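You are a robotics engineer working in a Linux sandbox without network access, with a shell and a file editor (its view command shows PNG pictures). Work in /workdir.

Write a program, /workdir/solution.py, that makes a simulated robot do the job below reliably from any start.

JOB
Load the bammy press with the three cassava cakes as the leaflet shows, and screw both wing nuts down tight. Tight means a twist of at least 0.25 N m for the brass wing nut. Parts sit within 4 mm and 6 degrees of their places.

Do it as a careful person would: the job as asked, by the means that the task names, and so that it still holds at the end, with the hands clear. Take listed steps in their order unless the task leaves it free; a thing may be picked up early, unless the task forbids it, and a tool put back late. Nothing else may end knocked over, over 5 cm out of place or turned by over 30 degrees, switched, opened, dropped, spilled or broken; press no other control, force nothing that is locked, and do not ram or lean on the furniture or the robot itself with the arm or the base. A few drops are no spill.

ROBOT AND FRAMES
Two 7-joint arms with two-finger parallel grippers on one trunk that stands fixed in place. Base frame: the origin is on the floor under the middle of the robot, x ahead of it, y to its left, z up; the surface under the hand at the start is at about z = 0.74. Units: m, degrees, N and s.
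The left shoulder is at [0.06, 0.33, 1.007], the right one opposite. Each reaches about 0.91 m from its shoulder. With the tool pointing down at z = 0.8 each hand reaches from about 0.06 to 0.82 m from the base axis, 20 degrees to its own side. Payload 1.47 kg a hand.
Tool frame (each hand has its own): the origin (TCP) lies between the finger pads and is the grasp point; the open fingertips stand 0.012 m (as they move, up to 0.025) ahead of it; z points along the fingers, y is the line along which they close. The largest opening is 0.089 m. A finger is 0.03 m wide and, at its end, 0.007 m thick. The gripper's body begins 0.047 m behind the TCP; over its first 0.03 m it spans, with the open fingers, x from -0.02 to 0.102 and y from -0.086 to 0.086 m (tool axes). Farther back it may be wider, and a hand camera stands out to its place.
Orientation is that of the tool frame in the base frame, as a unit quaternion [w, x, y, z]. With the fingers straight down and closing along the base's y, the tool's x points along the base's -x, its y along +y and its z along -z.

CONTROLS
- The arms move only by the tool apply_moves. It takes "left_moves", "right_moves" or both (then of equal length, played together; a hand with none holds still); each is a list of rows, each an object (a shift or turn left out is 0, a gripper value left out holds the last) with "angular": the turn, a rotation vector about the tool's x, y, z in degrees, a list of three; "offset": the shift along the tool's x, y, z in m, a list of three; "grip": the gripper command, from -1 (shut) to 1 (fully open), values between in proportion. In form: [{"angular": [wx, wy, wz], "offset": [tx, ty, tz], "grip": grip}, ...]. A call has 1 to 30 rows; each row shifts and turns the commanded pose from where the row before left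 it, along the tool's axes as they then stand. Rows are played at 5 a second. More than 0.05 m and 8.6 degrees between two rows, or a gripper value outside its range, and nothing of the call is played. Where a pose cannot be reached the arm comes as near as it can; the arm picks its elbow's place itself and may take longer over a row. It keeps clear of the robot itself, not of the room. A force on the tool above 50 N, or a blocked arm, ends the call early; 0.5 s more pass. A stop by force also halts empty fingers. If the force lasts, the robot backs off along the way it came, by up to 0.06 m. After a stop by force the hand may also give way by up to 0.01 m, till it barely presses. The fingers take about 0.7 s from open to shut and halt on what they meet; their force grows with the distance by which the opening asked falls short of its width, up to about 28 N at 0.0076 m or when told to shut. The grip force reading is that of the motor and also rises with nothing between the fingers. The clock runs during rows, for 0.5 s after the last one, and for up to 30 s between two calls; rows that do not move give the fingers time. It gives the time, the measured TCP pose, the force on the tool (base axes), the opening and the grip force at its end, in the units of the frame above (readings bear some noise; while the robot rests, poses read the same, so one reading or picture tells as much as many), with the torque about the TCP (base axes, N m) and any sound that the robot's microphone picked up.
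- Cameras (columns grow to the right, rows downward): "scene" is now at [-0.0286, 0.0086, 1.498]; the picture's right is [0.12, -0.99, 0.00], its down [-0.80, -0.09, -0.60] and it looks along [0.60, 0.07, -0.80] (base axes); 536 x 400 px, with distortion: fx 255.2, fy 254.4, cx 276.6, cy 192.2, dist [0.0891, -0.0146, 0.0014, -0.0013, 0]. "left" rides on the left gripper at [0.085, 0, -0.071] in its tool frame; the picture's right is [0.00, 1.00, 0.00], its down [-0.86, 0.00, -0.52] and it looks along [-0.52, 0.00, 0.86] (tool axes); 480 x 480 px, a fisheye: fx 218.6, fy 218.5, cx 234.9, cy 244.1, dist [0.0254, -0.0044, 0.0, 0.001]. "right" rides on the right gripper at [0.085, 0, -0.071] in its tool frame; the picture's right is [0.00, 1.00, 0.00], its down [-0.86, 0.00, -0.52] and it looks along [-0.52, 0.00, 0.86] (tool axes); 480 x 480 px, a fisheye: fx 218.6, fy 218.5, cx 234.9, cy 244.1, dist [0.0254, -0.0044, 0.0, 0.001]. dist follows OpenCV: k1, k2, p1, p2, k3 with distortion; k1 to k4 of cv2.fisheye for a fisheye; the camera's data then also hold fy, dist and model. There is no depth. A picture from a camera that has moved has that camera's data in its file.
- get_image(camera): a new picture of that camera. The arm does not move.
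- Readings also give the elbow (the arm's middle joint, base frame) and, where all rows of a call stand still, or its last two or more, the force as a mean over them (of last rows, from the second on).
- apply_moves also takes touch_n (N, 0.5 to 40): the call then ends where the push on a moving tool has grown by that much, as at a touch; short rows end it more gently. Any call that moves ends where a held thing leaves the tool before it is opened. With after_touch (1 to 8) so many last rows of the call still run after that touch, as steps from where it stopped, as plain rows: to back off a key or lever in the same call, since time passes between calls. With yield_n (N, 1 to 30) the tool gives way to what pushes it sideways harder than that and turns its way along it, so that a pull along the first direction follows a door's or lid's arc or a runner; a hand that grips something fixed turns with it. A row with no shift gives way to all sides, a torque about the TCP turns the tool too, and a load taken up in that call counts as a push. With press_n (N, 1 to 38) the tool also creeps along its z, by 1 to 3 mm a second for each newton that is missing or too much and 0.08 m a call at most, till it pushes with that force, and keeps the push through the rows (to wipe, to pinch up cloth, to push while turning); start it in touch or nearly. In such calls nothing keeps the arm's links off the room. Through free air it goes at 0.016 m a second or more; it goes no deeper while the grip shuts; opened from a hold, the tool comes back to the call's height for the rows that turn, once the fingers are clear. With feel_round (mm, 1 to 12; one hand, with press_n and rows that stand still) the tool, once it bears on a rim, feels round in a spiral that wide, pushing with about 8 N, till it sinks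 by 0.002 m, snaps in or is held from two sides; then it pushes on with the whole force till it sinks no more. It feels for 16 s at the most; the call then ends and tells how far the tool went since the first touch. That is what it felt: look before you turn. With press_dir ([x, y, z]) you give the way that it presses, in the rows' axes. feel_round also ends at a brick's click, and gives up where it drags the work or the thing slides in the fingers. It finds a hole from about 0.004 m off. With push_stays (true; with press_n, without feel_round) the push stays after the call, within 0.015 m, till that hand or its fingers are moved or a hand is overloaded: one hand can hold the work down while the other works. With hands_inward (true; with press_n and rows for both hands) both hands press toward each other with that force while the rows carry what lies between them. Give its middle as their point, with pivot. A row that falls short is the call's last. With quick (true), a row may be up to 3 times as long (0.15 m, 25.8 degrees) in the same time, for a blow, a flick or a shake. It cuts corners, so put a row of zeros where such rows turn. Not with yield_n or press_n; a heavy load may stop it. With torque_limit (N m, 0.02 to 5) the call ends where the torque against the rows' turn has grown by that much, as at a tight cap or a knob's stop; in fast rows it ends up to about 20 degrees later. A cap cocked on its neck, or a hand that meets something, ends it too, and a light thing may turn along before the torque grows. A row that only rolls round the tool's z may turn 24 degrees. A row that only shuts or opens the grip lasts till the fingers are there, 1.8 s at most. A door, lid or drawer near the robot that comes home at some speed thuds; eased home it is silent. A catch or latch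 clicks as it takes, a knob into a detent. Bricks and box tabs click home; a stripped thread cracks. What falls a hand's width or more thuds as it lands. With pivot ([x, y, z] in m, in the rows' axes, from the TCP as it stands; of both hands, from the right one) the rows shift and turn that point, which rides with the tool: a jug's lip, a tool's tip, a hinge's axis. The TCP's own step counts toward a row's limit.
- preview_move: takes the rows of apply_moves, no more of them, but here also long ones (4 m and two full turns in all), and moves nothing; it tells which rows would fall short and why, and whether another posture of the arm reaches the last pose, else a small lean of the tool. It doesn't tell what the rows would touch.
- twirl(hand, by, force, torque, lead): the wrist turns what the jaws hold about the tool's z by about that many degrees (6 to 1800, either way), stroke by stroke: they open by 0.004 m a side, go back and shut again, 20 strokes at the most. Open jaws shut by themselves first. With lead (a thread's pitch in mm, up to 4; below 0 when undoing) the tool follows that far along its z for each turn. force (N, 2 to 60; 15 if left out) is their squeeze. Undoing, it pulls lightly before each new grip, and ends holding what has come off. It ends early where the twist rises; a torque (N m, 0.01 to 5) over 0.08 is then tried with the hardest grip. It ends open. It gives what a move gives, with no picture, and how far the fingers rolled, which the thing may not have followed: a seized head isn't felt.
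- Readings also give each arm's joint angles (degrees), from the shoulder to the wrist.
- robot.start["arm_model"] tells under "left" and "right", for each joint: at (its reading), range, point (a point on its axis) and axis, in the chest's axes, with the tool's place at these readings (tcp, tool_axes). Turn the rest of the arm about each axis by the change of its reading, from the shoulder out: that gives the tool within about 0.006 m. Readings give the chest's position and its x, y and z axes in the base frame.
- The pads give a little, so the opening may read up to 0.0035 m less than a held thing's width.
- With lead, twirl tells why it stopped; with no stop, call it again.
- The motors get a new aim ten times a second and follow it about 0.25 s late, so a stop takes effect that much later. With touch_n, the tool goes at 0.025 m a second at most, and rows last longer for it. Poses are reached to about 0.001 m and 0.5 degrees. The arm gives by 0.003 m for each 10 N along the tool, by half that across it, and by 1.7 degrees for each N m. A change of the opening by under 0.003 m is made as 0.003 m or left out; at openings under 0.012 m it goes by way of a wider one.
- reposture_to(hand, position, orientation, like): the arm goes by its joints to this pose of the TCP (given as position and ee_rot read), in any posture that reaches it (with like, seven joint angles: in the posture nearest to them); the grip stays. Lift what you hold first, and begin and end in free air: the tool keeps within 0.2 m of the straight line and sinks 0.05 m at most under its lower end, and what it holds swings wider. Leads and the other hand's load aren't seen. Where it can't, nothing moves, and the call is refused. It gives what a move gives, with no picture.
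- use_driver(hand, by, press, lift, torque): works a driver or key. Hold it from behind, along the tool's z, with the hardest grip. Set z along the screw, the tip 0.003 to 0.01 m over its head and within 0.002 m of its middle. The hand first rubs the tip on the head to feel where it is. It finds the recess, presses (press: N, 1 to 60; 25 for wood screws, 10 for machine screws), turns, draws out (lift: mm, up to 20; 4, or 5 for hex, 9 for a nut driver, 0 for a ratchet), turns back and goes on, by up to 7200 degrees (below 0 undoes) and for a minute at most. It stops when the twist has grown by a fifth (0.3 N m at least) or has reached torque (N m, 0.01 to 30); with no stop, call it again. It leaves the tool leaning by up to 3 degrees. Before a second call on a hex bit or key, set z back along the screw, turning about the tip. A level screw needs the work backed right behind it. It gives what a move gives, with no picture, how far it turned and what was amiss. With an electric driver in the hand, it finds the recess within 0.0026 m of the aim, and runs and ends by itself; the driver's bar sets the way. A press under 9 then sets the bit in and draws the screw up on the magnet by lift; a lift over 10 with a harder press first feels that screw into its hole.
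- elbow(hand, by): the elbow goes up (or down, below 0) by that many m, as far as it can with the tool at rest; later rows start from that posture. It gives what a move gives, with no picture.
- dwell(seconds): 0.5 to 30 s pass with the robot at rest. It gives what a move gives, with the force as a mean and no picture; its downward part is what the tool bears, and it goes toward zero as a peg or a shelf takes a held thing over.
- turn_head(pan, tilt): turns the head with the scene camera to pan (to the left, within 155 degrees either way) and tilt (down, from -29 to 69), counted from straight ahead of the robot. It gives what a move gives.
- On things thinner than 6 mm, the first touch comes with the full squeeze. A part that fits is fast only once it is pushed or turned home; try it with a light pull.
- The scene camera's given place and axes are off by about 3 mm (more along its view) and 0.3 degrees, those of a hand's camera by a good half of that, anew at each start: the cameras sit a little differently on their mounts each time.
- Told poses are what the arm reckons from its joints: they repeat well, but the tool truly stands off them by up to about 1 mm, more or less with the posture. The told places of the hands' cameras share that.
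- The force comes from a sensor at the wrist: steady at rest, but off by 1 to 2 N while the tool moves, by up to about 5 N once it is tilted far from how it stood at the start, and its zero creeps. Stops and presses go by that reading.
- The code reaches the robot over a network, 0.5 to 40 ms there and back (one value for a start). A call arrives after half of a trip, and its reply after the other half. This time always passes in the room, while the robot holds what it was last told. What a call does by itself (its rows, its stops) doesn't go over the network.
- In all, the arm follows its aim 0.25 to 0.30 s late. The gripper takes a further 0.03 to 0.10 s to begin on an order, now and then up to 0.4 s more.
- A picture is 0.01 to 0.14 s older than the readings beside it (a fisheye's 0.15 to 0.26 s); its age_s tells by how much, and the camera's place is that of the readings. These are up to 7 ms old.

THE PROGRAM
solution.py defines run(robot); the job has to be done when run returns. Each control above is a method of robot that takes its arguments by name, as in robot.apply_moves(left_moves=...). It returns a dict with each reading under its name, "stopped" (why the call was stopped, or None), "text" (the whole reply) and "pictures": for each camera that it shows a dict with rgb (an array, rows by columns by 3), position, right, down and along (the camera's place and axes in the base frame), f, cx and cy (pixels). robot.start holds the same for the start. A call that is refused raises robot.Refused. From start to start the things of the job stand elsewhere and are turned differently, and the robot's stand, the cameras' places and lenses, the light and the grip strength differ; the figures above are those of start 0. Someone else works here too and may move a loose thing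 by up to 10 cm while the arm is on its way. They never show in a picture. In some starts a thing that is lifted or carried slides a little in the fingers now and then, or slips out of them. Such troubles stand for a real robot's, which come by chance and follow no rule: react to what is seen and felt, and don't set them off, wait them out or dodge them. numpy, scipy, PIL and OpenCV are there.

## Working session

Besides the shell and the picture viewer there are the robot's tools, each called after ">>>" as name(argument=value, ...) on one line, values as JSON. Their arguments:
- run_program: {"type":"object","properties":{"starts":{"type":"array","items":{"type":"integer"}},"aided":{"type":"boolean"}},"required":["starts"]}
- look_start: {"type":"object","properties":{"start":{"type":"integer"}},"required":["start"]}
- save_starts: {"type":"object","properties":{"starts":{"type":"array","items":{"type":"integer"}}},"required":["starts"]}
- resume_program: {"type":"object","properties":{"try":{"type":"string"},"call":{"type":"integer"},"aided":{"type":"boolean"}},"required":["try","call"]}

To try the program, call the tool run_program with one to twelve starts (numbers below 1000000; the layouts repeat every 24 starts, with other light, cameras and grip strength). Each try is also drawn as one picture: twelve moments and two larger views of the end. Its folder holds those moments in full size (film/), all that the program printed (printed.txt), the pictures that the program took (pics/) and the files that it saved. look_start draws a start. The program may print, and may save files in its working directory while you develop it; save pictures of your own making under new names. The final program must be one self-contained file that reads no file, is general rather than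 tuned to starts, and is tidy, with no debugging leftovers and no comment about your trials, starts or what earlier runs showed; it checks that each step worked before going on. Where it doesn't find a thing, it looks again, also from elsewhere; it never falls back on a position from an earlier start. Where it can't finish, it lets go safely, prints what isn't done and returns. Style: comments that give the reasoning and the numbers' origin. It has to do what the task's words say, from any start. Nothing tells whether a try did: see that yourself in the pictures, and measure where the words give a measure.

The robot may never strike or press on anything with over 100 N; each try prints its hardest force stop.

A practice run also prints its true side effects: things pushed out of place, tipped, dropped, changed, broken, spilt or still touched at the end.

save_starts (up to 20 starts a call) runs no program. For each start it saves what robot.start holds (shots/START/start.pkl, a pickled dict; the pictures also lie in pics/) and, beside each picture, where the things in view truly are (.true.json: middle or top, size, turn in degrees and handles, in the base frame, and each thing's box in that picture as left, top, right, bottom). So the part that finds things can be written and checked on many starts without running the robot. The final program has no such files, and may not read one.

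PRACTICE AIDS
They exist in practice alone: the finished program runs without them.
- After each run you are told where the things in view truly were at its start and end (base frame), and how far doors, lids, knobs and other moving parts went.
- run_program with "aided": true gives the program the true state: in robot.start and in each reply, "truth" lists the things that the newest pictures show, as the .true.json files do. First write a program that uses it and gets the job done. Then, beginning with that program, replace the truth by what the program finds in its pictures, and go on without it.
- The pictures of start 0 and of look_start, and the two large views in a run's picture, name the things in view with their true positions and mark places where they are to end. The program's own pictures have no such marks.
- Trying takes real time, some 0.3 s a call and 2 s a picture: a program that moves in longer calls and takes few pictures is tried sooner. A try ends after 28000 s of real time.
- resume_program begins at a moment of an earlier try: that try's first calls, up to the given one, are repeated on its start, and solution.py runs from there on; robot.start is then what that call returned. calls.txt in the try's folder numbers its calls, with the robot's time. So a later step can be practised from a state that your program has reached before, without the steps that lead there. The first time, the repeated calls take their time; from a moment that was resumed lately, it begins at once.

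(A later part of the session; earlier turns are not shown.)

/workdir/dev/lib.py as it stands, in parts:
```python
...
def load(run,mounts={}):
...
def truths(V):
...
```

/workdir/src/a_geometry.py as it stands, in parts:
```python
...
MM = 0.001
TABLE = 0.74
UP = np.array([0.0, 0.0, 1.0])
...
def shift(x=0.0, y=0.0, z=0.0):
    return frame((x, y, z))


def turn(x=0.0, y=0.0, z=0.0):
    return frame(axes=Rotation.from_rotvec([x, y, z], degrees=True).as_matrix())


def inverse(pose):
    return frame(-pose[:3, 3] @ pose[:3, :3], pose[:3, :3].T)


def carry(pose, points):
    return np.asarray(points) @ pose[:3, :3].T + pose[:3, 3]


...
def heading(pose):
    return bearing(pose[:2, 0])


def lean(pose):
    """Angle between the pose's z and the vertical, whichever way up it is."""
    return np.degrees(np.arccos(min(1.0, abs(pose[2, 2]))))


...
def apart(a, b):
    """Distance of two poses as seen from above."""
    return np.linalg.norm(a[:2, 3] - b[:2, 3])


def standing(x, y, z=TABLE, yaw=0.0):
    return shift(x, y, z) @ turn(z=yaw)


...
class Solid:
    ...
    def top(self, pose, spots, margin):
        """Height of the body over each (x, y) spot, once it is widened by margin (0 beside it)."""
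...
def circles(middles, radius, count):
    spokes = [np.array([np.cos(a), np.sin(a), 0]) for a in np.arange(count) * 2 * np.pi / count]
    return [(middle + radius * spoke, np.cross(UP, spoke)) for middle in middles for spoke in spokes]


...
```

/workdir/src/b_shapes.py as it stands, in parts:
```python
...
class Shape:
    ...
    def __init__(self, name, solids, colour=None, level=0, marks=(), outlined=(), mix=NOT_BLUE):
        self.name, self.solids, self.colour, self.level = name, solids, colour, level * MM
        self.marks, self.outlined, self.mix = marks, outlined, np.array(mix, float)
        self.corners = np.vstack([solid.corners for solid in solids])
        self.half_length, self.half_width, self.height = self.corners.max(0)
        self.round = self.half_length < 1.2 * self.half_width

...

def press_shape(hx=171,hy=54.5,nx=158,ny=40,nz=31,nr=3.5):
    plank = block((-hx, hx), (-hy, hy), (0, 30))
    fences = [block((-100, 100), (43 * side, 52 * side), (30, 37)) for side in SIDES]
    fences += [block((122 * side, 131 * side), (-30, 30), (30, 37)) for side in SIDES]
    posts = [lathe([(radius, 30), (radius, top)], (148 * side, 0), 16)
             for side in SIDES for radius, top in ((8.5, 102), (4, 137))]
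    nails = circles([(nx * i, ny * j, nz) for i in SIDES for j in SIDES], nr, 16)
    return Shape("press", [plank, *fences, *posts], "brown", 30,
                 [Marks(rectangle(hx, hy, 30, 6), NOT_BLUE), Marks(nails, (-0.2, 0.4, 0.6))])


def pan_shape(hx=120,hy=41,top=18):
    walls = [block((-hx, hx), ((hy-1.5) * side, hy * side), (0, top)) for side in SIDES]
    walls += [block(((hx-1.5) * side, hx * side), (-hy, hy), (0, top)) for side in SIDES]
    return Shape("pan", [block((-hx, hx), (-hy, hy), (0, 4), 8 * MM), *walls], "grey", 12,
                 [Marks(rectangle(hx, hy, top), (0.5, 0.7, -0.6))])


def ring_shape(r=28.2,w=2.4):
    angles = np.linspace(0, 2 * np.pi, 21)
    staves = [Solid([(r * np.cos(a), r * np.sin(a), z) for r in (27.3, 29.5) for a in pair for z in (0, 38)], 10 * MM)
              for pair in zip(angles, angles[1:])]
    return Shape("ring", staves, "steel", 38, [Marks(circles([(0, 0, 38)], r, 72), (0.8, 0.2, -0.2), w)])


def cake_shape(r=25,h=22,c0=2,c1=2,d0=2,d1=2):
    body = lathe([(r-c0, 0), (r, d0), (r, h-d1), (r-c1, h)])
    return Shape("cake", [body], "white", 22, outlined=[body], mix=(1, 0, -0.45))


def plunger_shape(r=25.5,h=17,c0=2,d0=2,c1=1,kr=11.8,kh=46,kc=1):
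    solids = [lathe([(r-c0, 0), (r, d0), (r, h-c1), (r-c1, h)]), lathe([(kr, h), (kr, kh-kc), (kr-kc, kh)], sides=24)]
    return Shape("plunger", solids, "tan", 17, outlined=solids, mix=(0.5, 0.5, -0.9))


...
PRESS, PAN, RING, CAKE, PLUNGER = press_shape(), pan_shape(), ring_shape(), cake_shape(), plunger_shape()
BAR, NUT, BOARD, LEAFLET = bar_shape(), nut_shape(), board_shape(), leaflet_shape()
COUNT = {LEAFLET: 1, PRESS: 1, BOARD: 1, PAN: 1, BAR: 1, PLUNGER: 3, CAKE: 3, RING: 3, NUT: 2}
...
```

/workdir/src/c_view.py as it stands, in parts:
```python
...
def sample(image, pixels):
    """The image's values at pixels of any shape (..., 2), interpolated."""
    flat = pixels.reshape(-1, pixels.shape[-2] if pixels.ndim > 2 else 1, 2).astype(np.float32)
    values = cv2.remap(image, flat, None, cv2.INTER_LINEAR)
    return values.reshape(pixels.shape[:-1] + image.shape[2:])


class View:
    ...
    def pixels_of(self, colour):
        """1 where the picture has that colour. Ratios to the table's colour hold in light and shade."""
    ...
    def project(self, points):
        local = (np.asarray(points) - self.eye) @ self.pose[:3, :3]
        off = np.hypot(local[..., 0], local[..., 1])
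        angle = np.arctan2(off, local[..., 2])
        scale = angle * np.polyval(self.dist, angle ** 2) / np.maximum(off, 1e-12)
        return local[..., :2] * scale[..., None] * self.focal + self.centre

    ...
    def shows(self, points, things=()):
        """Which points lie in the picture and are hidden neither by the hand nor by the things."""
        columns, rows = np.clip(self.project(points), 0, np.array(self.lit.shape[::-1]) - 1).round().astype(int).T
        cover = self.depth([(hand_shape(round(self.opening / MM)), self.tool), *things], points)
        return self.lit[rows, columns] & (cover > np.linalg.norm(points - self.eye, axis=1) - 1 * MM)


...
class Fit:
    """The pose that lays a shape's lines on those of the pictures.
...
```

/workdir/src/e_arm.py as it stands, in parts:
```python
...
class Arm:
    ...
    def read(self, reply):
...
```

```bash
cd /workdir && python3 - <<'E'
s=open('src/b_shapes.py').read()
s=s.replace("hx=171,hy=54.5,nx=158,ny=40,nz=31,nr=3.5","hx=170.6,hy=54.9,nx=158,ny=40,nz=31.2,nr=3.3")
s=s.replace("hx=120,hy=41,top=18","hx=119.6,hy=40.8,top=18").replace("r=28.2,w=2.4","r=27.7,w=3.0")
s=s.replace("r=25,h=22,c0=2,c1=2,d0=2,d1=2","r=24.8,h=21.5,c0=2.7,c1=2.2,d0=3.5,d1=2").replace("r=25.5,h=17,c0=2,d0=2,c1=1,kr=11.8,kh=46,kc=1","r=25.5,h=16.8,c0=2.5,d0=2.7,c1=1,kr=11.2,kh=45.7,kc=1")
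open('src/b_shapes.py','w').write(s)
E
cat > src/d_world.py <<'E'


# ---------------------------------------------------------------- finding things

# How far a fit may move from its guess: x, y, z in m, then turns about them in degrees.
SLIDING = (10 * MM, 10 * MM, 1e-6, 1e-4, 1e-4, 8)
FREE = (10 * MM, 10 * MM, 6 * MM, 12, 12, 8)
WIDE_SEARCH = (10, 6, 4, 2.5, 2)


def overhead(views, colour, level, cell, area):
    """Lay the pictures out on a level as seen from above: the spots, their share of a colour, and which are seen."""
    eyes = np.array([view.eye[:2] for view in views])
    low, high = np.maximum(eyes.min(0) - 0.34, area[0]), np.minimum(eyes.max(0) + 0.34, area[1])
    spots = np.stack(np.meshgrid(*map(np.arange, low, high, (cell, cell)), [level], indexing="ij"), -1)[:, :, 0]
    total, weight = np.zeros((2, *spots.shape[:2]), np.float32)
    for view in views:
        pixels, distance = view.project(spots), np.linalg.norm(spots - view.eye, axis=-1)
        # The nearest camera counts most; past 55 degrees from the vertical things hide each other.
        trust = sample(view.clear, pixels) * (view.eye[2] - level > 0.57 * distance) / distance ** 6
        total += trust * sample(view.pixels_of(colour), pixels)
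        weight += trust
    return spots, total / np.maximum(weight, 1e-6), (weight > 0).astype(np.float32)


@functools.lru_cache(None)
def stencil(shape, yaw, cell):
    """Masks of a shape's footprint and of a band round it, each summing to 1."""
    fine, band = cell / 3, max(2 * cell, 5 * MM)
    size = 2 * int((np.hypot(shape.half_length, shape.half_width) + 2 * band) / cell) + 1
    inside = np.zeros((3 * size, 3 * size), np.uint8)
    for solid in shape.solids:
        corners = carry(turn(z=yaw), solid.corners)[:, 1::-1] / fine + (3 * size - 1) / 2
        cv2.fillConvexPoly(inside, cv2.convexHull(corners.round().astype(np.int32)), 1)
    away = cv2.distanceTransform(1 - inside, cv2.DIST_L2, 3) * fine
    masks = [cv2.resize(np.float32(mask), (size, size), interpolation=cv2.INTER_AREA)
             for mask in (inside, (away > 1.5 * MM) & (away < 1.5 * MM + band))]
    return [mask / mask.sum() for mask in masks]


def likely_poses(views, shape, area):
    """Upright poses on the table at which the shape's colour fills its footprint and ends there, best first."""
    cell = 4 * MM if shape.long else 2 * MM
    spots, share, seen = overhead(views, shape.colour, TABLE + shape.level, cell, area)
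    yaws = [0] if shape.round else range(0, 180, 3 if shape.long else 15)
    scores = []
    for yaw in yaws:
        (inside, inside_seen), (band, band_seen) = (
            [cv2.filter2D(layer, -1, mask, borderType=cv2.BORDER_CONSTANT) for layer in (share, seen)]
            for mask in stencil(shape, yaw, cell))
        scores.append(inside / np.maximum(inside_seen, 0.8) - band / np.maximum(band_seen, 0.5))
    best, which = np.max(scores, 0), np.argmax(scores, 0)
    for _ in range(COUNT[shape] + 2):
        at = np.unravel_index(best.argmax(), best.shape)
        # Thin things never fill their footprint: a ring's rim and a nut's wings are a pixel or two wide.
        if best[at] < (0.3 if shape in (RING, NUT) else 0.55):
            return
        yield standing(*spots[at][:2], TABLE, yaws[which[at]])
        best[np.linalg.norm(spots - spots[at], axis=-1) < (0.1 if shape.long else 0.035)] = 0


class Relief:
    """The height of whatever stands on the table, each thing widened by a margin, on a grid of 1 mm."""

    CORNER = np.array([0.1, -0.9])

    def __init__(self, bodies, margin):
        self.heights = np.full((1100, 1900), TABLE, np.float32)
        for shape, pose in bodies:
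            for solid in shape.solids:
                corners = carry(pose, solid.corners)[:, :2]
                (i0, i1), (j0, j1) = self.cells(np.array([corners.min(0) - margin, corners.max(0) + margin + MM]))
                spots = np.mgrid[i0:i1, j0:j1].transpose(1, 2, 0) * MM + self.CORNER
                self.heights[i0:i1, j0:j1] = np.maximum(self.heights[i0:i1, j0:j1], solid.top(pose, spots, margin))

    def cells(self, points):
        cells = np.clip((points[..., :2] - self.CORNER) / MM + 0.5, 0, np.array(self.heights.shape) - 1).astype(int)
        return cells[..., 0], cells[..., 1]

    def under(self, points):
        return self.heights[self.cells(points)]

    def lift(self, points):
        """How far the points have to rise to be clear (below 0 if they are)."""
        return float((self.under(points) - points[:, 2]).max())


class Thing:
    def __init__(self, shape, pose):
        self.shape, self.pose = shape, pose
        self.fixed = shape in (PRESS, LEAFLET)    # also true of a part once it is in its place

    @property
    def middle(self):
        return carry(self.pose, UP * self.shape.height / 2)


class World:
    """What is known of the table and the things on it."""

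    def __init__(self, views):
        spots, blue, seen = overhead(views, "blue", TABLE, 10 * MM, ((0.1, -0.9), (1.1, 1.0)))
        rows, columns = (np.flatnonzero(blue.sum(axis) > 0.25 * seen.sum(axis) + 5) for axis in (1, 0))
        self.area = spots[rows[0], columns[0], :2], spots[rows[-1], columns[-1], :2]
        self.things = []

    def of(self, shape):
        return [thing for thing in self.things if thing.shape is shape]

    def loose(self, shape):
        return [thing for thing in self.of(shape) if not thing.fixed]

    def bodies(self, but=None, near=None):
        """Shapes and poses of the things: all but one, and if asked only those near a pose."""
        return [(thing.shape, thing.pose) for thing in self.things if thing is not but
                and (near is None or apart(thing.pose, near) < 0.2 + thing.shape.half_length)]

    def measure(self, thing, views):
        """Fit a thing afresh from about where it is thought to be. It stands level unless it plainly leans."""
        shape, others = thing.shape, self.bodies(thing, thing.pose)
        views = sorted(views, key=lambda view: np.linalg.norm(view.eye - thing.middle))[:3]
        level = standing(*thing.middle[:2], TABLE, heading(thing.pose))
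        if shape.long:
            # The search places long things less well along their length than across it.
            guesses = [level @ shift(x=along) for along in (0, -12 * MM, 12 * MM)]
        else:
            guesses = [shift(z=z - TABLE) @ level for z in {TABLE, float(Relief(others, 0).under(level[:3, 3]))}]
        best = max((Fit(views, shape, guess, SLIDING, WIDE_SEARCH, others) for guess in guesses), key=lambda fit: fit.score)
        if not shape.long and best.score < 0.85:
            about = shift(z=shape.height / 2)
            guesses = [shift(z=8 * MM) @ level @ about @ turn(*(25 * spoke)) @ inverse(about)
                       for spoke, _ in circles([(0, 0, 0)], 1, 6)]
            leaning = max((Fit(views, shape, guess, FREE, WIDE_SEARCH, others) for guess in guesses), key=lambda fit: fit.score)
            dbg('      measure', shape.name, 'level %.2f leaning %.2f %.0f deg' % (best.score, leaning.score, lean(leaning.pose)))  # dev
            if leaning.score > best.score + 0.12 and lean(leaning.pose) > 8:
                best = leaning
        thing.pose = best.pose
        return best.score

    def discover(self, views, shape):
        """Add the things of a kind that the pictures show and that are not known yet."""
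        for pose in likely_poses(views, shape, self.area):
            if any(np.all(abs(carry(inverse(thing.pose), pose[:3, 3])[:2]) < (thing.shape.half_length, thing.shape.half_width))
                   for thing in self.things if thing.shape is not BOARD or shape is BOARD):
                continue    # that colour belongs to a known thing
            new = Thing(shape, pose)
            if len(self.of(shape)) < COUNT[shape] and self.measure(new, views) > 0.45:
                self.things.append(new)

    def review(self, view, wanted):
        """Forget the loose things that a picture shows to be gone, and find where they are now."""
        for thing in [thing for thing in self.things if not thing.fixed]:
            others = self.bodies(thing, thing.pose)
            plain = (np.linalg.norm(thing.middle[:2] - view.eye[:2]) < view.eye[2] - TABLE
                     and view.shows(carry(thing.pose, thing.shape.corners), others).mean() > 0.7)
            if plain or thing is wanted:
                fit = Fit([view], thing.shape, thing.pose, SLIDING, WIDE_SEARCH, others)
                if fit.score < 0.35 or apart(fit.pose, thing.pose) > 9 * MM:
                    dbg('      gone', thing.shape.name, thing.middle, '%.2f' % fit.score, apart(fit.pose, thing.pose))  # dev
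                    self.things.remove(thing)
        for shape in COUNT:
            if len(self.of(shape)) < COUNT[shape]:
                self.discover([view], shape)
E
sed -i 's|        self.round = self.half_length < 1.2 \* self.half_width|        self.round, self.long = self.half_length < 1.2 * self.half_width, self.half_length > 0.1|' src/b_shapes.py
cat >> dev/lib.py <<'E'
def dbg(*a): print(*a)
SH={s.name:s for s in COUNT}
def compare(W,T):
    out=[]
    for t in W.things:
        c=[(np.linalg.norm(t.middle[:2]-q[:2,3]),q,tilt) for k,q,tilt in T if k==t.shape.name]
        if not c: out.append('%s(%.3f,%.3f)'%(t.shape.name,*t.pose[:2,3])); continue
        d,q,tilt=min(c,key=lambda e:e[0]); dz=t.middle[2]-q[2,3]-t.shape.height/2
        out.append('%s %.1f'%(t.shape.name[:3],d*1e3)+(' z%+.0f'%(dz*1e3) if abs(dz)>.0015 else '')+(' tilt %.0f/%d'%(lean(t.pose),tilt) if tilt or lean(t.pose)>1 else ''))
    return ', '.join(out)+' MISSING '*any(len(W.of(s))<n for s,n in COUNT.items())+' '.join(s.name for s,n in COUNT.items() if len(W.of(s))<n)
E
cat > dev/s7.py <<'E'
exec(open('/workdir/dev/lib.py').read())
M=pickle.load(open('dev/m007.pkl','rb'))
for s in range(1,7):
  for cal in(0,1):
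    if s==6 and cal: continue
    V=load(f'007_start{s}',{h:M[s,h][0] for h in('left','right')} if cal else {}); T=truths(V); S=[v for v in V if v.log['tag']=='survey']; t=time.time()
    W=World(S)
    for sh in COUNT: W.discover(S,sh)
    print(s,cal,'%.0fs'%(time.time()-t),W.area,compare(W,T))
E
python3 dev/s7.py | grep -v "measure.* [0-7] deg"
```

```text
      measure plunger level 0.54 leaning 0.55 23 deg
      measure plunger level 0.66 leaning 0.64 22 deg
      measure cake level 0.58 leaning 0.78 29 deg
      measure cake level 0.64 leaning 0.83 32 deg
      measure cake level 0.69 leaning 0.70 26 deg
1 0 13s (array([ 0.23 , -0.651]), array([1.09 , 0.789])) press(0.587,0.069), boa 1.2, pan 0.7, bar 1.6, plu 1.5, plu 1.5, plu 0.3, cak 1.9 z+7 tilt 29/0, cak 1.0 z+6 tilt 32/0, cak 1.3, rin 1.7, rin 1.7, rin 1.4, nut 2.6, nut 1.6 MISSING leaflet
      measure plunger level 0.60 leaning 0.55 24 deg
      measure plunger level 0.70 leaning 0.73 22 deg
      measure cake level 0.57 leaning 0.87 26 deg
      measure cake level 0.71 leaning 0.72 29 deg
      measure nut level 0.72 leaning 0.92 9 deg
      measure nut level 0.82 leaning 0.96 20 deg
1 1 12s (array([ 0.22  , -0.6497]), array([1.09  , 0.7903])) press(0.587,0.069), boa 1.4, pan 1.0, bar 1.0, plu 2.1, plu 1.3, plu 0.4, cak 1.7 z+5 tilt 26/0, cak 1.4, cak 1.4, rin 1.5, rin 1.3, rin 0.7, nut 0.6 z+3 tilt 9/0, nut 1.5 z+4 tilt 20/0 MISSING leaflet
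      measure plunger level 0.53 leaning 0.61 20 deg
      measure cake level 0.63 leaning 0.87 21 deg
2 0 11s (array([ 0.28  , -0.7017]), array([1.09  , 0.7383])) press(0.639,0.021), boa 3.3, pan 1.4, bar 1.4, plu 1.2, plu 1.0, plu 0.5, cak 0.9, cak 1.7, cak 0.7 tilt 21/17, rin 1.9, rin 1.9, rin 2.2, nut 1.0, nut 1.9 MISSING leaflet
      measure plunger level 0.68 leaning 0.59 20 deg
      measure cake level 0.58 leaning 0.93 16 deg
2 1 11s (array([ 0.27  , -0.7013]), array([1.09  , 0.7387])) lea 1.3, press(0.638,0.020), boa 1.1, pan 0.4, bar 0.7, plu 1.1, plu 1.6, plu 2.2, cak 0.6, cak 1.8, cak 1.4 tilt 16/17, rin 0.4, rin 1.0, rin 0.2, nut 0.9, nut 0.9
      measure plunger level 0.55 leaning 0.63 22 deg
      measure cake level 0.84 leaning 0.91 21 deg
      measure cake level 0.41 leaning 0.81 20 deg
3 0 13s (array([ 0.23 , -0.701]), array([1.09 , 0.739])) press(0.587,0.021), boa 2.1, pan 1.2, bar 2.4, plu 3.9, plu 3.2, plu 1.1, cak 2.0, cak 1.9, cak 1.5 tilt 20/22, rin 0.7, rin 1.9, rin 0.9, nut 2.4, nut 0.6 MISSING leaflet
      measure plunger level 0.53 leaning 0.66 24 deg
      measure plunger level 0.62 leaning 0.68 23 deg
      measure cake level 0.81 leaning 0.75 22 deg
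      measure cake level 0.82 leaning 0.90 21 deg
      measure cake level 0.41 leaning 0.86 20 deg
3 1 10s (array([ 0.23  , -0.7008]), array([1.09  , 0.7392])) press(0.588,0.021), boa 2.1, pan 1.1, bar 0.3, plu 1.1, plu 5.4 z+5 tilt 24/0, plu 1.2, cak 1.4, cak 1.3, cak 1.2 tilt 20/22, rin 0.9, rin 0.5, rin 0.7, nut 2.2, nut 0.8 MISSING leaflet
      measure plunger level 0.48 leaning 0.59 23 deg
      measure plunger level 0.58 leaning 0.62 23 deg
      measure cake level 0.74 leaning 0.71 26 deg
      measure cake level 0.70 leaning 0.71 27 deg
      measure cake level 0.71 leaning 0.91 27 deg
4 0 12s (array([ 0.23 , -0.501]), array([1.09 , 0.909])) lea 2.8, press(0.589,0.220), pan 0.5, bar 1.7, plu 1.4, plu 0.7, plu 2.0, cak 1.2, cak 2.9, cak 1.5 z+6 tilt 27/0, rin 2.1, rin 2.0, rin 0.9, nut 0.4, nut 2.3 MISSING board
      measure cake level 0.79 leaning 0.80 28 deg
      measure cake level 0.74 leaning 0.67 26 deg
      measure cake level 0.70 leaning 0.73 28 deg
4 1 12s (array([ 0.22  , -0.5028]), array([1.09  , 0.9072])) lea 0.7, press(0.587,0.219), boa 1.0, pan 2.7, bar 1.3, plu 2.1, plu 1.3, plu 1.6, cak 1.6, cak 1.4, cak 1.1, rin 1.6, rin 1.6, rin 1.5, nut 1.7, nut 1.8
      measure cake level 0.75 leaning 0.76 25 deg
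      measure cake level 0.69 leaning 0.77 24 deg
      measure cake level 0.82 leaning 0.83 27 deg
5 0 10s (array([ 0.22  , -0.5013]), array([1.09  , 0.9087])) press(0.587,0.221), boa 2.8, pan 2.2, bar 1.8, plu 2.6, plu 1.8, plu 1.8, cak 3.3, cak 2.8, cak 1.9, rin 1.5, rin 1.5, rin 2.0, nut 2.5, nut 2.2 MISSING leaflet
      measure cake level 0.75 leaning 0.74 26 deg
      measure cake level 0.70 leaning 0.72 27 deg
      measure cake level 0.80 leaning 0.88 26 deg
5 1 10s (array([ 0.23  , -0.5019]), array([1.09  , 0.9081])) press(0.587,0.220), boa 2.1, pan 1.3, bar 1.3, plu 1.2, plu 1.0, plu 0.7, cak 1.9, cak 0.7, cak 0.1, rin 1.0, rin 0.5, rin 1.9, nut 1.4, nut 1.5 MISSING leaflet
      measure plunger level 0.54 leaning 0.56 25 deg
      measure plunger level 0.68 leaning 0.73 20 deg
      measure cake level 0.53 leaning 0.77 19 deg
      measure cake level 0.70 leaning 0.73 24 deg
6 0 7s (array([ 0.23 , -0.501]), array([1.09 , 0.909])) lea 2.1, press(0.588,0.220), boa 1.8, pan 1.5, bar 1.7, plu 2.4, plu 0.9, plu 0.9, cak 1.4, cak 2.5 tilt 19/18, cak 0.6, rin 0.5, rin 0.8, rin 1.0, nut 1.7, nut 1.2
```

```bash
cd /workdir && ls -la . src dev runs && wc -l src/*.py && cat src/a_geometry.py src/b_shapes.py
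```

```text
.:
total 76
drwxr-xr-x 10 agent agent  4096 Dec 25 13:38 .
drwxr-xr-x 22 root  root   4096 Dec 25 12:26 ..
drwxr-xr-x  2 agent agent  4096 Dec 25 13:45 dev
drwxr-xr-x  2 agent agent  4096 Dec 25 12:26 pics
drwxr-xr-x 18 agent agent  4096 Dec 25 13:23 runs
drwxr-xr-x 26 agent agent  4096 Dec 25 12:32 shots
-rw-r--r--  1 agent agent 31114 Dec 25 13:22 solution.py
drwxr-xr-x  2 agent agent  4096 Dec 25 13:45 src
drwxr-xr-x  2 agent agent  4096 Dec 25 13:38 src_old
drwxr-xr-x  3 agent agent  4096 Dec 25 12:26 start0
-rw-r--r--  1 agent agent  1568 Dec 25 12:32 t_layout.py
drwxr-xr-x  2 agent agent  4096 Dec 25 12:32 v

dev:
total 124
drwxr-xr-x  2 agent agent 4096 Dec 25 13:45 .
drwxr-xr-x 10 agent agent 4096 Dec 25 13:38 ..
-rw-r--r--  1 agent agent 2019 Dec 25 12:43 base0.py
-rw-r--r--  1 agent agent 1065 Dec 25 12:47 cal0.py
-rw-r--r--  1 agent agent 2039 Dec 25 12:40 cam0.py
-rw-r--r--  1 agent agent 1492 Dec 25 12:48 col.py
-rw-r--r--  1 agent agent  320 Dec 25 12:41 corr0.npy
-rw-r--r--  1 agent agent  200 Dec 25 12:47 corr0r.npy
-rw-r--r--  1 agent agent 1064 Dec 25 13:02 hook.py
-rw-r--r--  1 agent agent 4334 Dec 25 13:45 lib.py
-rw-r--r--  1 agent agent  436 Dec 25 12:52 m0.pkl
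-rw-r--r--  1 agent agent 3085 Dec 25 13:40 m007.pkl
-rw-r--r--  1 agent agent 2922 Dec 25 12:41 m1.py
-rw-r--r--  1 agent agent 1645 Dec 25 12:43 m2.py
-rw-r--r--  1 agent agent 1310 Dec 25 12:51 m3.py
-rw-r--r--  1 agent agent 1318 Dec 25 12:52 m4.py
-rw-r--r--  1 agent agent 1099 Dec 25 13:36 m5.py
-rw-r--r--  1 agent agent  278 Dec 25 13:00 s1.py
-rw-r--r--  1 agent agent  878 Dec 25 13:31 s2.py
-rw-r--r--  1 agent agent 2448 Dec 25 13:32 s3.py
-rw-r--r--  1 agent agent  906 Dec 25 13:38 s4.py
-rw-r--r--  1 agent agent 1494 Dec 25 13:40 s5.py
-rw-r--r--  1 agent agent 1249 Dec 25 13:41 s6.py
-rw-r--r--  1 agent agent  420 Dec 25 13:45 s7.py
-rw-r--r--  1 agent agent 2867 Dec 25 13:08 x_mech0.py
-rw-r--r--  1 agent agent 1041 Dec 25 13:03 x_mech1.py
-rw-r--r--  1 agent agent 1096 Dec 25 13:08 x_mech2.py
-rw-r--r--  1 agent agent 1024 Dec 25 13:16 x_mech3.py
-rw-r--r--  1 agent agent 1390 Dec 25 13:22 x_mech4.py
-rw-r--r--  1 agent agent 1068 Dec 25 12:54 x_survey.py

runs:
total 72
drwxr-xr-x 18 agent agent 4096 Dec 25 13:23 .
drwxr-xr-x 10 agent agent 4096 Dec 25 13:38 ..
drwxr-xr-x  3 agent agent 4096 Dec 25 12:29 002_start1
drwxr-xr-x  4 agent agent 4096 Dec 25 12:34 004_start0
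drwxr-xr-x  4 agent agent 4096 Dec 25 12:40 005_start0
drwxr-xr-x  4 agent agent 4096 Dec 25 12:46 006_start0
drwxr-xr-x  4 agent agent 4096 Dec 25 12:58 007_start1
drwxr-xr-x  4 agent agent 4096 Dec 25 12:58 007_start2
drwxr-xr-x  4 agent agent 4096 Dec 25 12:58 007_start3
drwxr-xr-x  4 agent agent 4096 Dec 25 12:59 007_start4
drwxr-xr-x  4 agent agent 4096 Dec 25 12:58 007_start5
drwxr-xr-x  4 agent agent 4096 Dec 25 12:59 007_start6
drwxr-xr-x  4 agent agent 4096 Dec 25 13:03 008_start0
drwxr-xr-x  4 agent agent 4096 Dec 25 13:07 009_start0
drwxr-xr-x  4 agent agent 4096 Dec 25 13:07 009_start24
drwxr-xr-x  4 agent agent 4096 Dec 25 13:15 010_start24
drwxr-xr-x  4 agent agent 4096 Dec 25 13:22 011_start24
drwxr-xr-x  4 agent agent 4096 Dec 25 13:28 012_start24

src:
total 56
drwxr-xr-x  2 agent agent  4096 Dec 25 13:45 .
drwxr-xr-x 10 agent agent  4096 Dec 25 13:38 ..
-rw-r--r--  1 agent agent  6824 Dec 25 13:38 a_geometry.py
-rw-r--r--  1 agent agent  6044 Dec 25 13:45 b_shapes.py
-rw-r--r--  1 agent agent 10438 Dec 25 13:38 c_view.py
-rw-r--r--  1 agent agent  8800 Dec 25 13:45 d_world.py
-rw-r--r--  1 agent agent  6051 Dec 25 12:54 e_arm.py
  178 src/a_geometry.py
  115 src/b_shapes.py
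  190 src/c_view.py
  163 src/d_world.py
  121 src/e_arm.py
  767 total
import functools
import itertools

import cv2
import numpy as np
from scipy.spatial import ConvexHull
from scipy.spatial.transform import Rotation

MM = 0.001
TABLE = 0.74
UP = np.array([0.0, 0.0, 1.0])


# ---------------------------------------------------------------- frames
# A pose is a 4 x 4 matrix; angles are in degrees unless named otherwise.

def frame(position=(0, 0, 0), axes=np.eye(3)):
    pose = np.eye(4)
    pose[:3, :3], pose[:3, 3] = axes, position
    return pose


def shift(x=0.0, y=0.0, z=0.0):
    return frame((x, y, z))


def turn(x=0.0, y=0.0, z=0.0):
    return frame(axes=Rotation.from_rotvec([x, y, z], degrees=True).as_matrix())


def inverse(pose):
    return frame(-pose[:3, 3] @ pose[:3, :3], pose[:3, :3].T)


def carry(pose, points):
    return np.asarray(points) @ pose[:3, :3].T + pose[:3, 3]


def unit(vectors):
    return vectors / np.maximum(np.linalg.norm(vectors, axis=-1, keepdims=True), 1e-12)


def wrap(angle, period=360.0):
    return (angle + period / 2) % period - period / 2


def bearing(vector):
    return np.degrees(np.arctan2(vector[1], vector[0]))


def heading(pose):
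    return bearing(pose[:2, 0])


def lean(pose):
    """Angle between the pose's z and the vertical, whichever way up it is."""
    return np.degrees(np.arccos(min(1.0, abs(pose[2, 2]))))


def turn_between(a, b):
    """Rotation vector, in a's axes, that turns pose a into pose b."""
    return Rotation.from_matrix(a[:3, :3].T @ b[:3, :3]).as_rotvec(degrees=True)


def apart(a, b):
    """Distance of two poses as seen from above."""
    return np.linalg.norm(a[:2, 3] - b[:2, 3])


def standing(x, y, z=TABLE, yaw=0.0):
    return shift(x, y, z) @ turn(z=yaw)


def nudged(pose, step, axes=np.eye(3)):
    """The pose shifted by step[:3] and turned about its origin by step[3:], along the given axes."""
    spin = Rotation.from_rotvec(axes @ step[3:], degrees=True).as_matrix()
    return frame(pose[:3, 3] + axes @ step[:3], spin @ pose[:3, :3])


# ---------------------------------------------------------------- solids

class Solid:
    """A convex body from its corners in mm: face planes, and points along its edges."""

    def __init__(self, corners, spacing=3 * MM):
        self.corners, self.spacing = np.asarray(corners, float) * MM, spacing
        hull = ConvexHull(self.corners)
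        self.triangles = self.corners[hull.simplices]
        self.planes = np.unique(hull.equations.round(6), axis=0)
        self.middle = (self.corners.min(0) + self.corners.max(0)) / 2
        self.radius = np.linalg.norm(self.corners - self.middle, axis=1).max()
        rows = []
        for face, neighbours in enumerate(hull.neighbors):
            for k, other in enumerate(neighbours):
                first, second = hull.equations[[face, other], :3]
                if face < other and first @ second < 0.9999:
                    a, b = np.delete(self.triangles[face], k, 0)
                    count = max(1, round(np.linalg.norm(b - a) / spacing))
                    rows += [(a + (b - a) * (i + 0.5) / count, unit(b - a), first, second)
                             for i in range(count)]
        self.points, self.tangents, self.face_a, self.face_b = np.array(rows).transpose(1, 0, 2)

    def skin(self):
        """Points all over the surface, corners included."""
        points = [self.corners]
        for a, b, c in self.triangles:
            count = int(max(np.linalg.norm([b - a, c - b, a - c], axis=1)) / self.spacing) + 1
            i, j = np.tril_indices(count + 1)
            points.append(a + np.outer(i / count, b - a) + np.outer(j / count, c - b))
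        points = np.vstack(points)
        return points[np.unique((points / self.spacing).round(), axis=0, return_index=True)[1]]

    def contour(self, eye):
        """Points, tangents and outward directions of the outline as seen from eye."""
        sight = eye - self.points
        on = ((sight * self.face_a).sum(1) > 0) != ((sight * self.face_b).sum(1) > 0)
        return self.points[on], self.tangents[on], unit(self.face_a[on] + self.face_b[on])

    def entry(self, eye, rays):
        """How far each unit ray from eye runs before it enters the body (inf if it misses)."""
        result = np.full(len(rays), np.inf)
        to_middle = self.middle - eye
        near = to_middle @ to_middle - (rays @ to_middle) ** 2 < self.radius ** 2
        slope = rays[near] @ self.planes[:, :3].T
        cut = -(self.planes[:, :3] @ eye + self.planes[:, 3]) / np.where(abs(slope) < 1e-9, 1e-9, slope)
        enter = np.where(slope <= -1e-9, cut, 0).max(1)
        leave = np.where(slope > -1e-9, cut, np.inf).min(1)
        result[near] = np.where((enter > 0) & (enter < leave), enter, np.inf)
        return result

    def top(self, pose, spots, margin):
        """Height of the body over each (x, y) spot, once it is widened by margin (0 beside it)."""
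        normals = self.planes[:, :3] @ pose[:3, :3].T
        offsets = self.planes[:, 3] - normals @ pose[:3, 3] - margin * np.linalg.norm(normals[:, :2], axis=1)
        upper = normals[:, 2] > -1e-6
        cut = -(spots @ normals[:, :2].T + offsets) / np.where(upper, np.maximum(normals[:, 2], 1e-6), normals[:, 2])
        high = cut[..., upper].min(-1)
        return np.where(high > cut[..., ~upper].max(-1), high, 0)


def block(x, y, z, spacing=3 * MM):
    return Solid(list(itertools.product(x, y, z)), spacing)


def lathe(profile, at=(0, 0), sides=40, spacing=3 * MM):
    """A body of revolution from (radius, height) pairs."""
    angles = np.arange(sides) * 2 * np.pi / sides
    return Solid([(at[0] + r * np.cos(a), at[1] + r * np.sin(a), z) for r, z in profile for a in angles], spacing)


class Marks:
    """Lines on a part's surface, in mm and anticlockwise, with the colour mix in which they stand out.

    A width of 0 is a step, brighter on the inner side; else a bright line that wide.
    """

    def __init__(self, lines, mix, width=0.0):
        points, tangents = np.array(lines, float).transpose(1, 0, 2)
        self.points, self.tangents = points * MM, unit(tangents)
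        self.outward = unit(np.cross(self.tangents, UP))
        self.mix, self.width = np.array(mix, float), width * MM


def circles(middles, radius, count):
    spokes = [np.array([np.cos(a), np.sin(a), 0]) for a in np.arange(count) * 2 * np.pi / count]
    return [(middle + radius * spoke, np.cross(UP, spoke)) for middle in middles for spoke in spokes]


def polyline(corners, spacing):
    lines = []
    for a, b in zip(np.array(corners), np.array(corners[1:])):
        count = int(np.linalg.norm(b - a) / spacing)
        lines += [(a + (b - a) * i / count, b - a) for i in range(1, count)]
    return lines


def rectangle(x, y, z, spacing=4):
    return polyline([(x, -y, z), (x, y, z), (-x, y, z), (-x, -y, z), (x, -y, z)], spacing)


# ---------------------------------------------------------------- the things
# Sizes in mm, measured from the parts. Each thing's origin is the middle of its underside, x along its length.

NOT_BLUE = (1.0, 0.0, -0.62)    # this mix of red, green and blue is nearly nil on the table, in light or shade
SIDES = (-1, 1)


class Shape:
    """What a kind of thing looks like.

    colour names its class of pixels and level the height (mm) at which most of that shows from above.
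    Its edges are the marks, and the outline of the outlined solids in the colour mix given.
    """

    def __init__(self, name, solids, colour=None, level=0, marks=(), outlined=(), mix=NOT_BLUE):
        self.name, self.solids, self.colour, self.level = name, solids, colour, level * MM
        self.marks, self.outlined, self.mix = marks, outlined, np.array(mix, float)
        self.corners = np.vstack([solid.corners for solid in solids])
        self.half_length, self.half_width, self.height = self.corners.max(0)
        self.round, self.long = self.half_length < 1.2 * self.half_width, self.half_length > 0.1

    def skin(self):
        return np.vstack([solid.skin() for solid in self.solids])


def press_shape(hx=170.6,hy=54.9,nx=158,ny=40,nz=31.2,nr=3.3):
    plank = block((-hx, hx), (-hy, hy), (0, 30))
    fences = [block((-100, 100), (43 * side, 52 * side), (30, 37)) for side in SIDES]
    fences += [block((122 * side, 131 * side), (-30, 30), (30, 37)) for side in SIDES]
    posts = [lathe([(radius, 30), (radius, top)], (148 * side, 0), 16)
             for side in SIDES for radius, top in ((8.5, 102), (4, 137))]
    nails = circles([(nx * i, ny * j, nz) for i in SIDES for j in SIDES], nr, 16)
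    return Shape("press", [plank, *fences, *posts], "brown", 30,
                 [Marks(rectangle(hx, hy, 30, 6), NOT_BLUE), Marks(nails, (-0.2, 0.4, 0.6))])


def pan_shape(hx=119.6,hy=40.8,top=18):
    walls = [block((-hx, hx), ((hy-1.5) * side, hy * side), (0, top)) for side in SIDES]
    walls += [block(((hx-1.5) * side, hx * side), (-hy, hy), (0, top)) for side in SIDES]
    return Shape("pan", [block((-hx, hx), (-hy, hy), (0, 4), 8 * MM), *walls], "grey", 12,
                 [Marks(rectangle(hx, hy, top), (0.5, 0.7, -0.6))])


def ring_shape(r=27.7,w=3.0):
    angles = np.linspace(0, 2 * np.pi, 21)
    staves = [Solid([(r * np.cos(a), r * np.sin(a), z) for r in (27.3, 29.5) for a in pair for z in (0, 38)], 10 * MM)
              for pair in zip(angles, angles[1:])]
    return Shape("ring", staves, "steel", 38, [Marks(circles([(0, 0, 38)], r, 72), (0.8, 0.2, -0.2), w)])


def cake_shape(r=24.8,h=21.5,c0=2.7,c1=2.2,d0=3.5,d1=2):
    body = lathe([(r-c0, 0), (r, d0), (r, h-d1), (r-c1, h)])
    return Shape("cake", [body], "white", 22, outlined=[body], mix=(1, 0, -0.45))


def plunger_shape(r=25.5,h=16.8,c0=2.5,d0=2.7,c1=1,kr=11.2,kh=45.7,kc=1):
    solids = [lathe([(r-c0, 0), (r, d0), (r, h-c1), (r-c1, h)]), lathe([(kr, h), (kr, kh-kc), (kr-kc, kh)], sides=24)]
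    return Shape("plunger", solids, "tan", 17, outlined=solids, mix=(0.5, 0.5, -0.9))


def bar_shape(hx=168,hy=17,h=22,hr=4.8,hd=148):
    holes = circles([(hd * side, 0, h) for side in SIDES], hr, 20)
    return Shape("bar", [block((-hx, hx), (-hy, hy), (0, h), 8 * MM)], "brown", 22,
                 [Marks(rectangle(hx, hy, h, 5), NOT_BLUE), Marks(holes, (-1, 0, 0))])


def nut_shape(r1=8,h=12,hr=3.9,b=22.5,bz=17.5,c=18.3,cz=23.7,d=14.4,dz=22.3):
    wing = ((8.5, 3), (b, bz), (c, cz), (d, dz), (6, h))
    wings = [Solid([(x * side, y, z) for x, z in wing for y in (-2, 2)], 2 * MM) for side in SIDES]
    marks = [Marks(circles([(0, 0, h)], hr, 20), (-0.7, -0.5, 0.2)), Marks(circles([(0, 0, h)], r1, 32), (0.5, 0.5, -0.6))]
    return Shape("nut", [lathe([(11, 0), (r1, h)], sides=24), *wings], "brass", 12, marks, wings, (0.3, 0.6, -0.7))


def board_shape():
    return Shape("board", [block((-130, 130), (-42.5, 42.5), (0, 12))], "green", 12,
                 [Marks(rectangle(130, 42.5, 12, 8), (-0.4, 1.3, -0.8))])


def leaflet_shape():
    """It stands like a tent; the foot and the sides of each leaf are its edges."""
    edges = [polyline([(-210 * side, 0, 265), (-210 * side, -96 * side, 0), (210 * side, -96 * side, 0), (210 * side, 0, 265)], 10)
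             for side in SIDES]
    tent = Solid([(210 * side, y, z) for side in SIDES for y, z in ((-96, 0), (96, 0), (0, 265))], 50 * MM)
    return Shape("leaflet", [tent], "paper", 0, [Marks(edges[0] + edges[1], (1, 0, -0.3))])


PRESS, PAN, RING, CAKE, PLUNGER = press_shape(), pan_shape(), ring_shape(), cake_shape(), plunger_shape()
BAR, NUT, BOARD, LEAFLET = bar_shape(), nut_shape(), board_shape(), leaflet_shape()
COUNT = {LEAFLET: 1, PRESS: 1, BOARD: 1, PAN: 1, BAR: 1, PLUNGER: 3, CAKE: 3, RING: 3, NUT: 2}


def fingertip(opening):
    """How far the fingertips stand ahead of the TCP: they swing on 55 mm links, 12 mm ahead when open."""
    sine = 0.645 - (0.0887 - opening) / 2 / 0.055
    return 0.012 + 0.055 * (np.sqrt(1 - sine ** 2) - 0.764)


GRIPPER_BODY = [block((-24, 32), (-52, 52), (-80, -46), 10 * MM), block((-55, 40), (-52, 52), (-200, -75), 14 * MM),
                block((72, 108), (-15, 15), (-97, -59), 8 * MM)]    # the last is the camera


@functools.lru_cache(None)
def hand_shape(opening):
    """The gripper in the tool frame, at an opening in whole mm."""
    half, tip = opening / 2, fingertip(opening * MM) / MM
    knuckle_y, knuckle_z = (np.interp(opening, [0, 27, 62, 89], track) for track in ([50, 64, 78, 86], [-35, -41, -51, -64]))
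    link = (half, tip - 36), (half + 13, tip - 37), (knuckle_y, knuckle_z), (knuckle_y, knuckle_z - 6), (half / 2 + 8, -50)
    fingers = [solid for side in SIDES for solid in (
        block((-15, 15), (side * half, side * (half + 7)), (tip - 9, tip)),
        block((-15.5, 15.5), (side * half, side * (half + 12)), (tip - 38, tip - 9), 5 * MM),
        Solid([(x, side * y, z) for x in (-15, 15) for y, z in link], 8 * MM))]
    return Shape("hand", GRIPPER_BODY + fingers)
```

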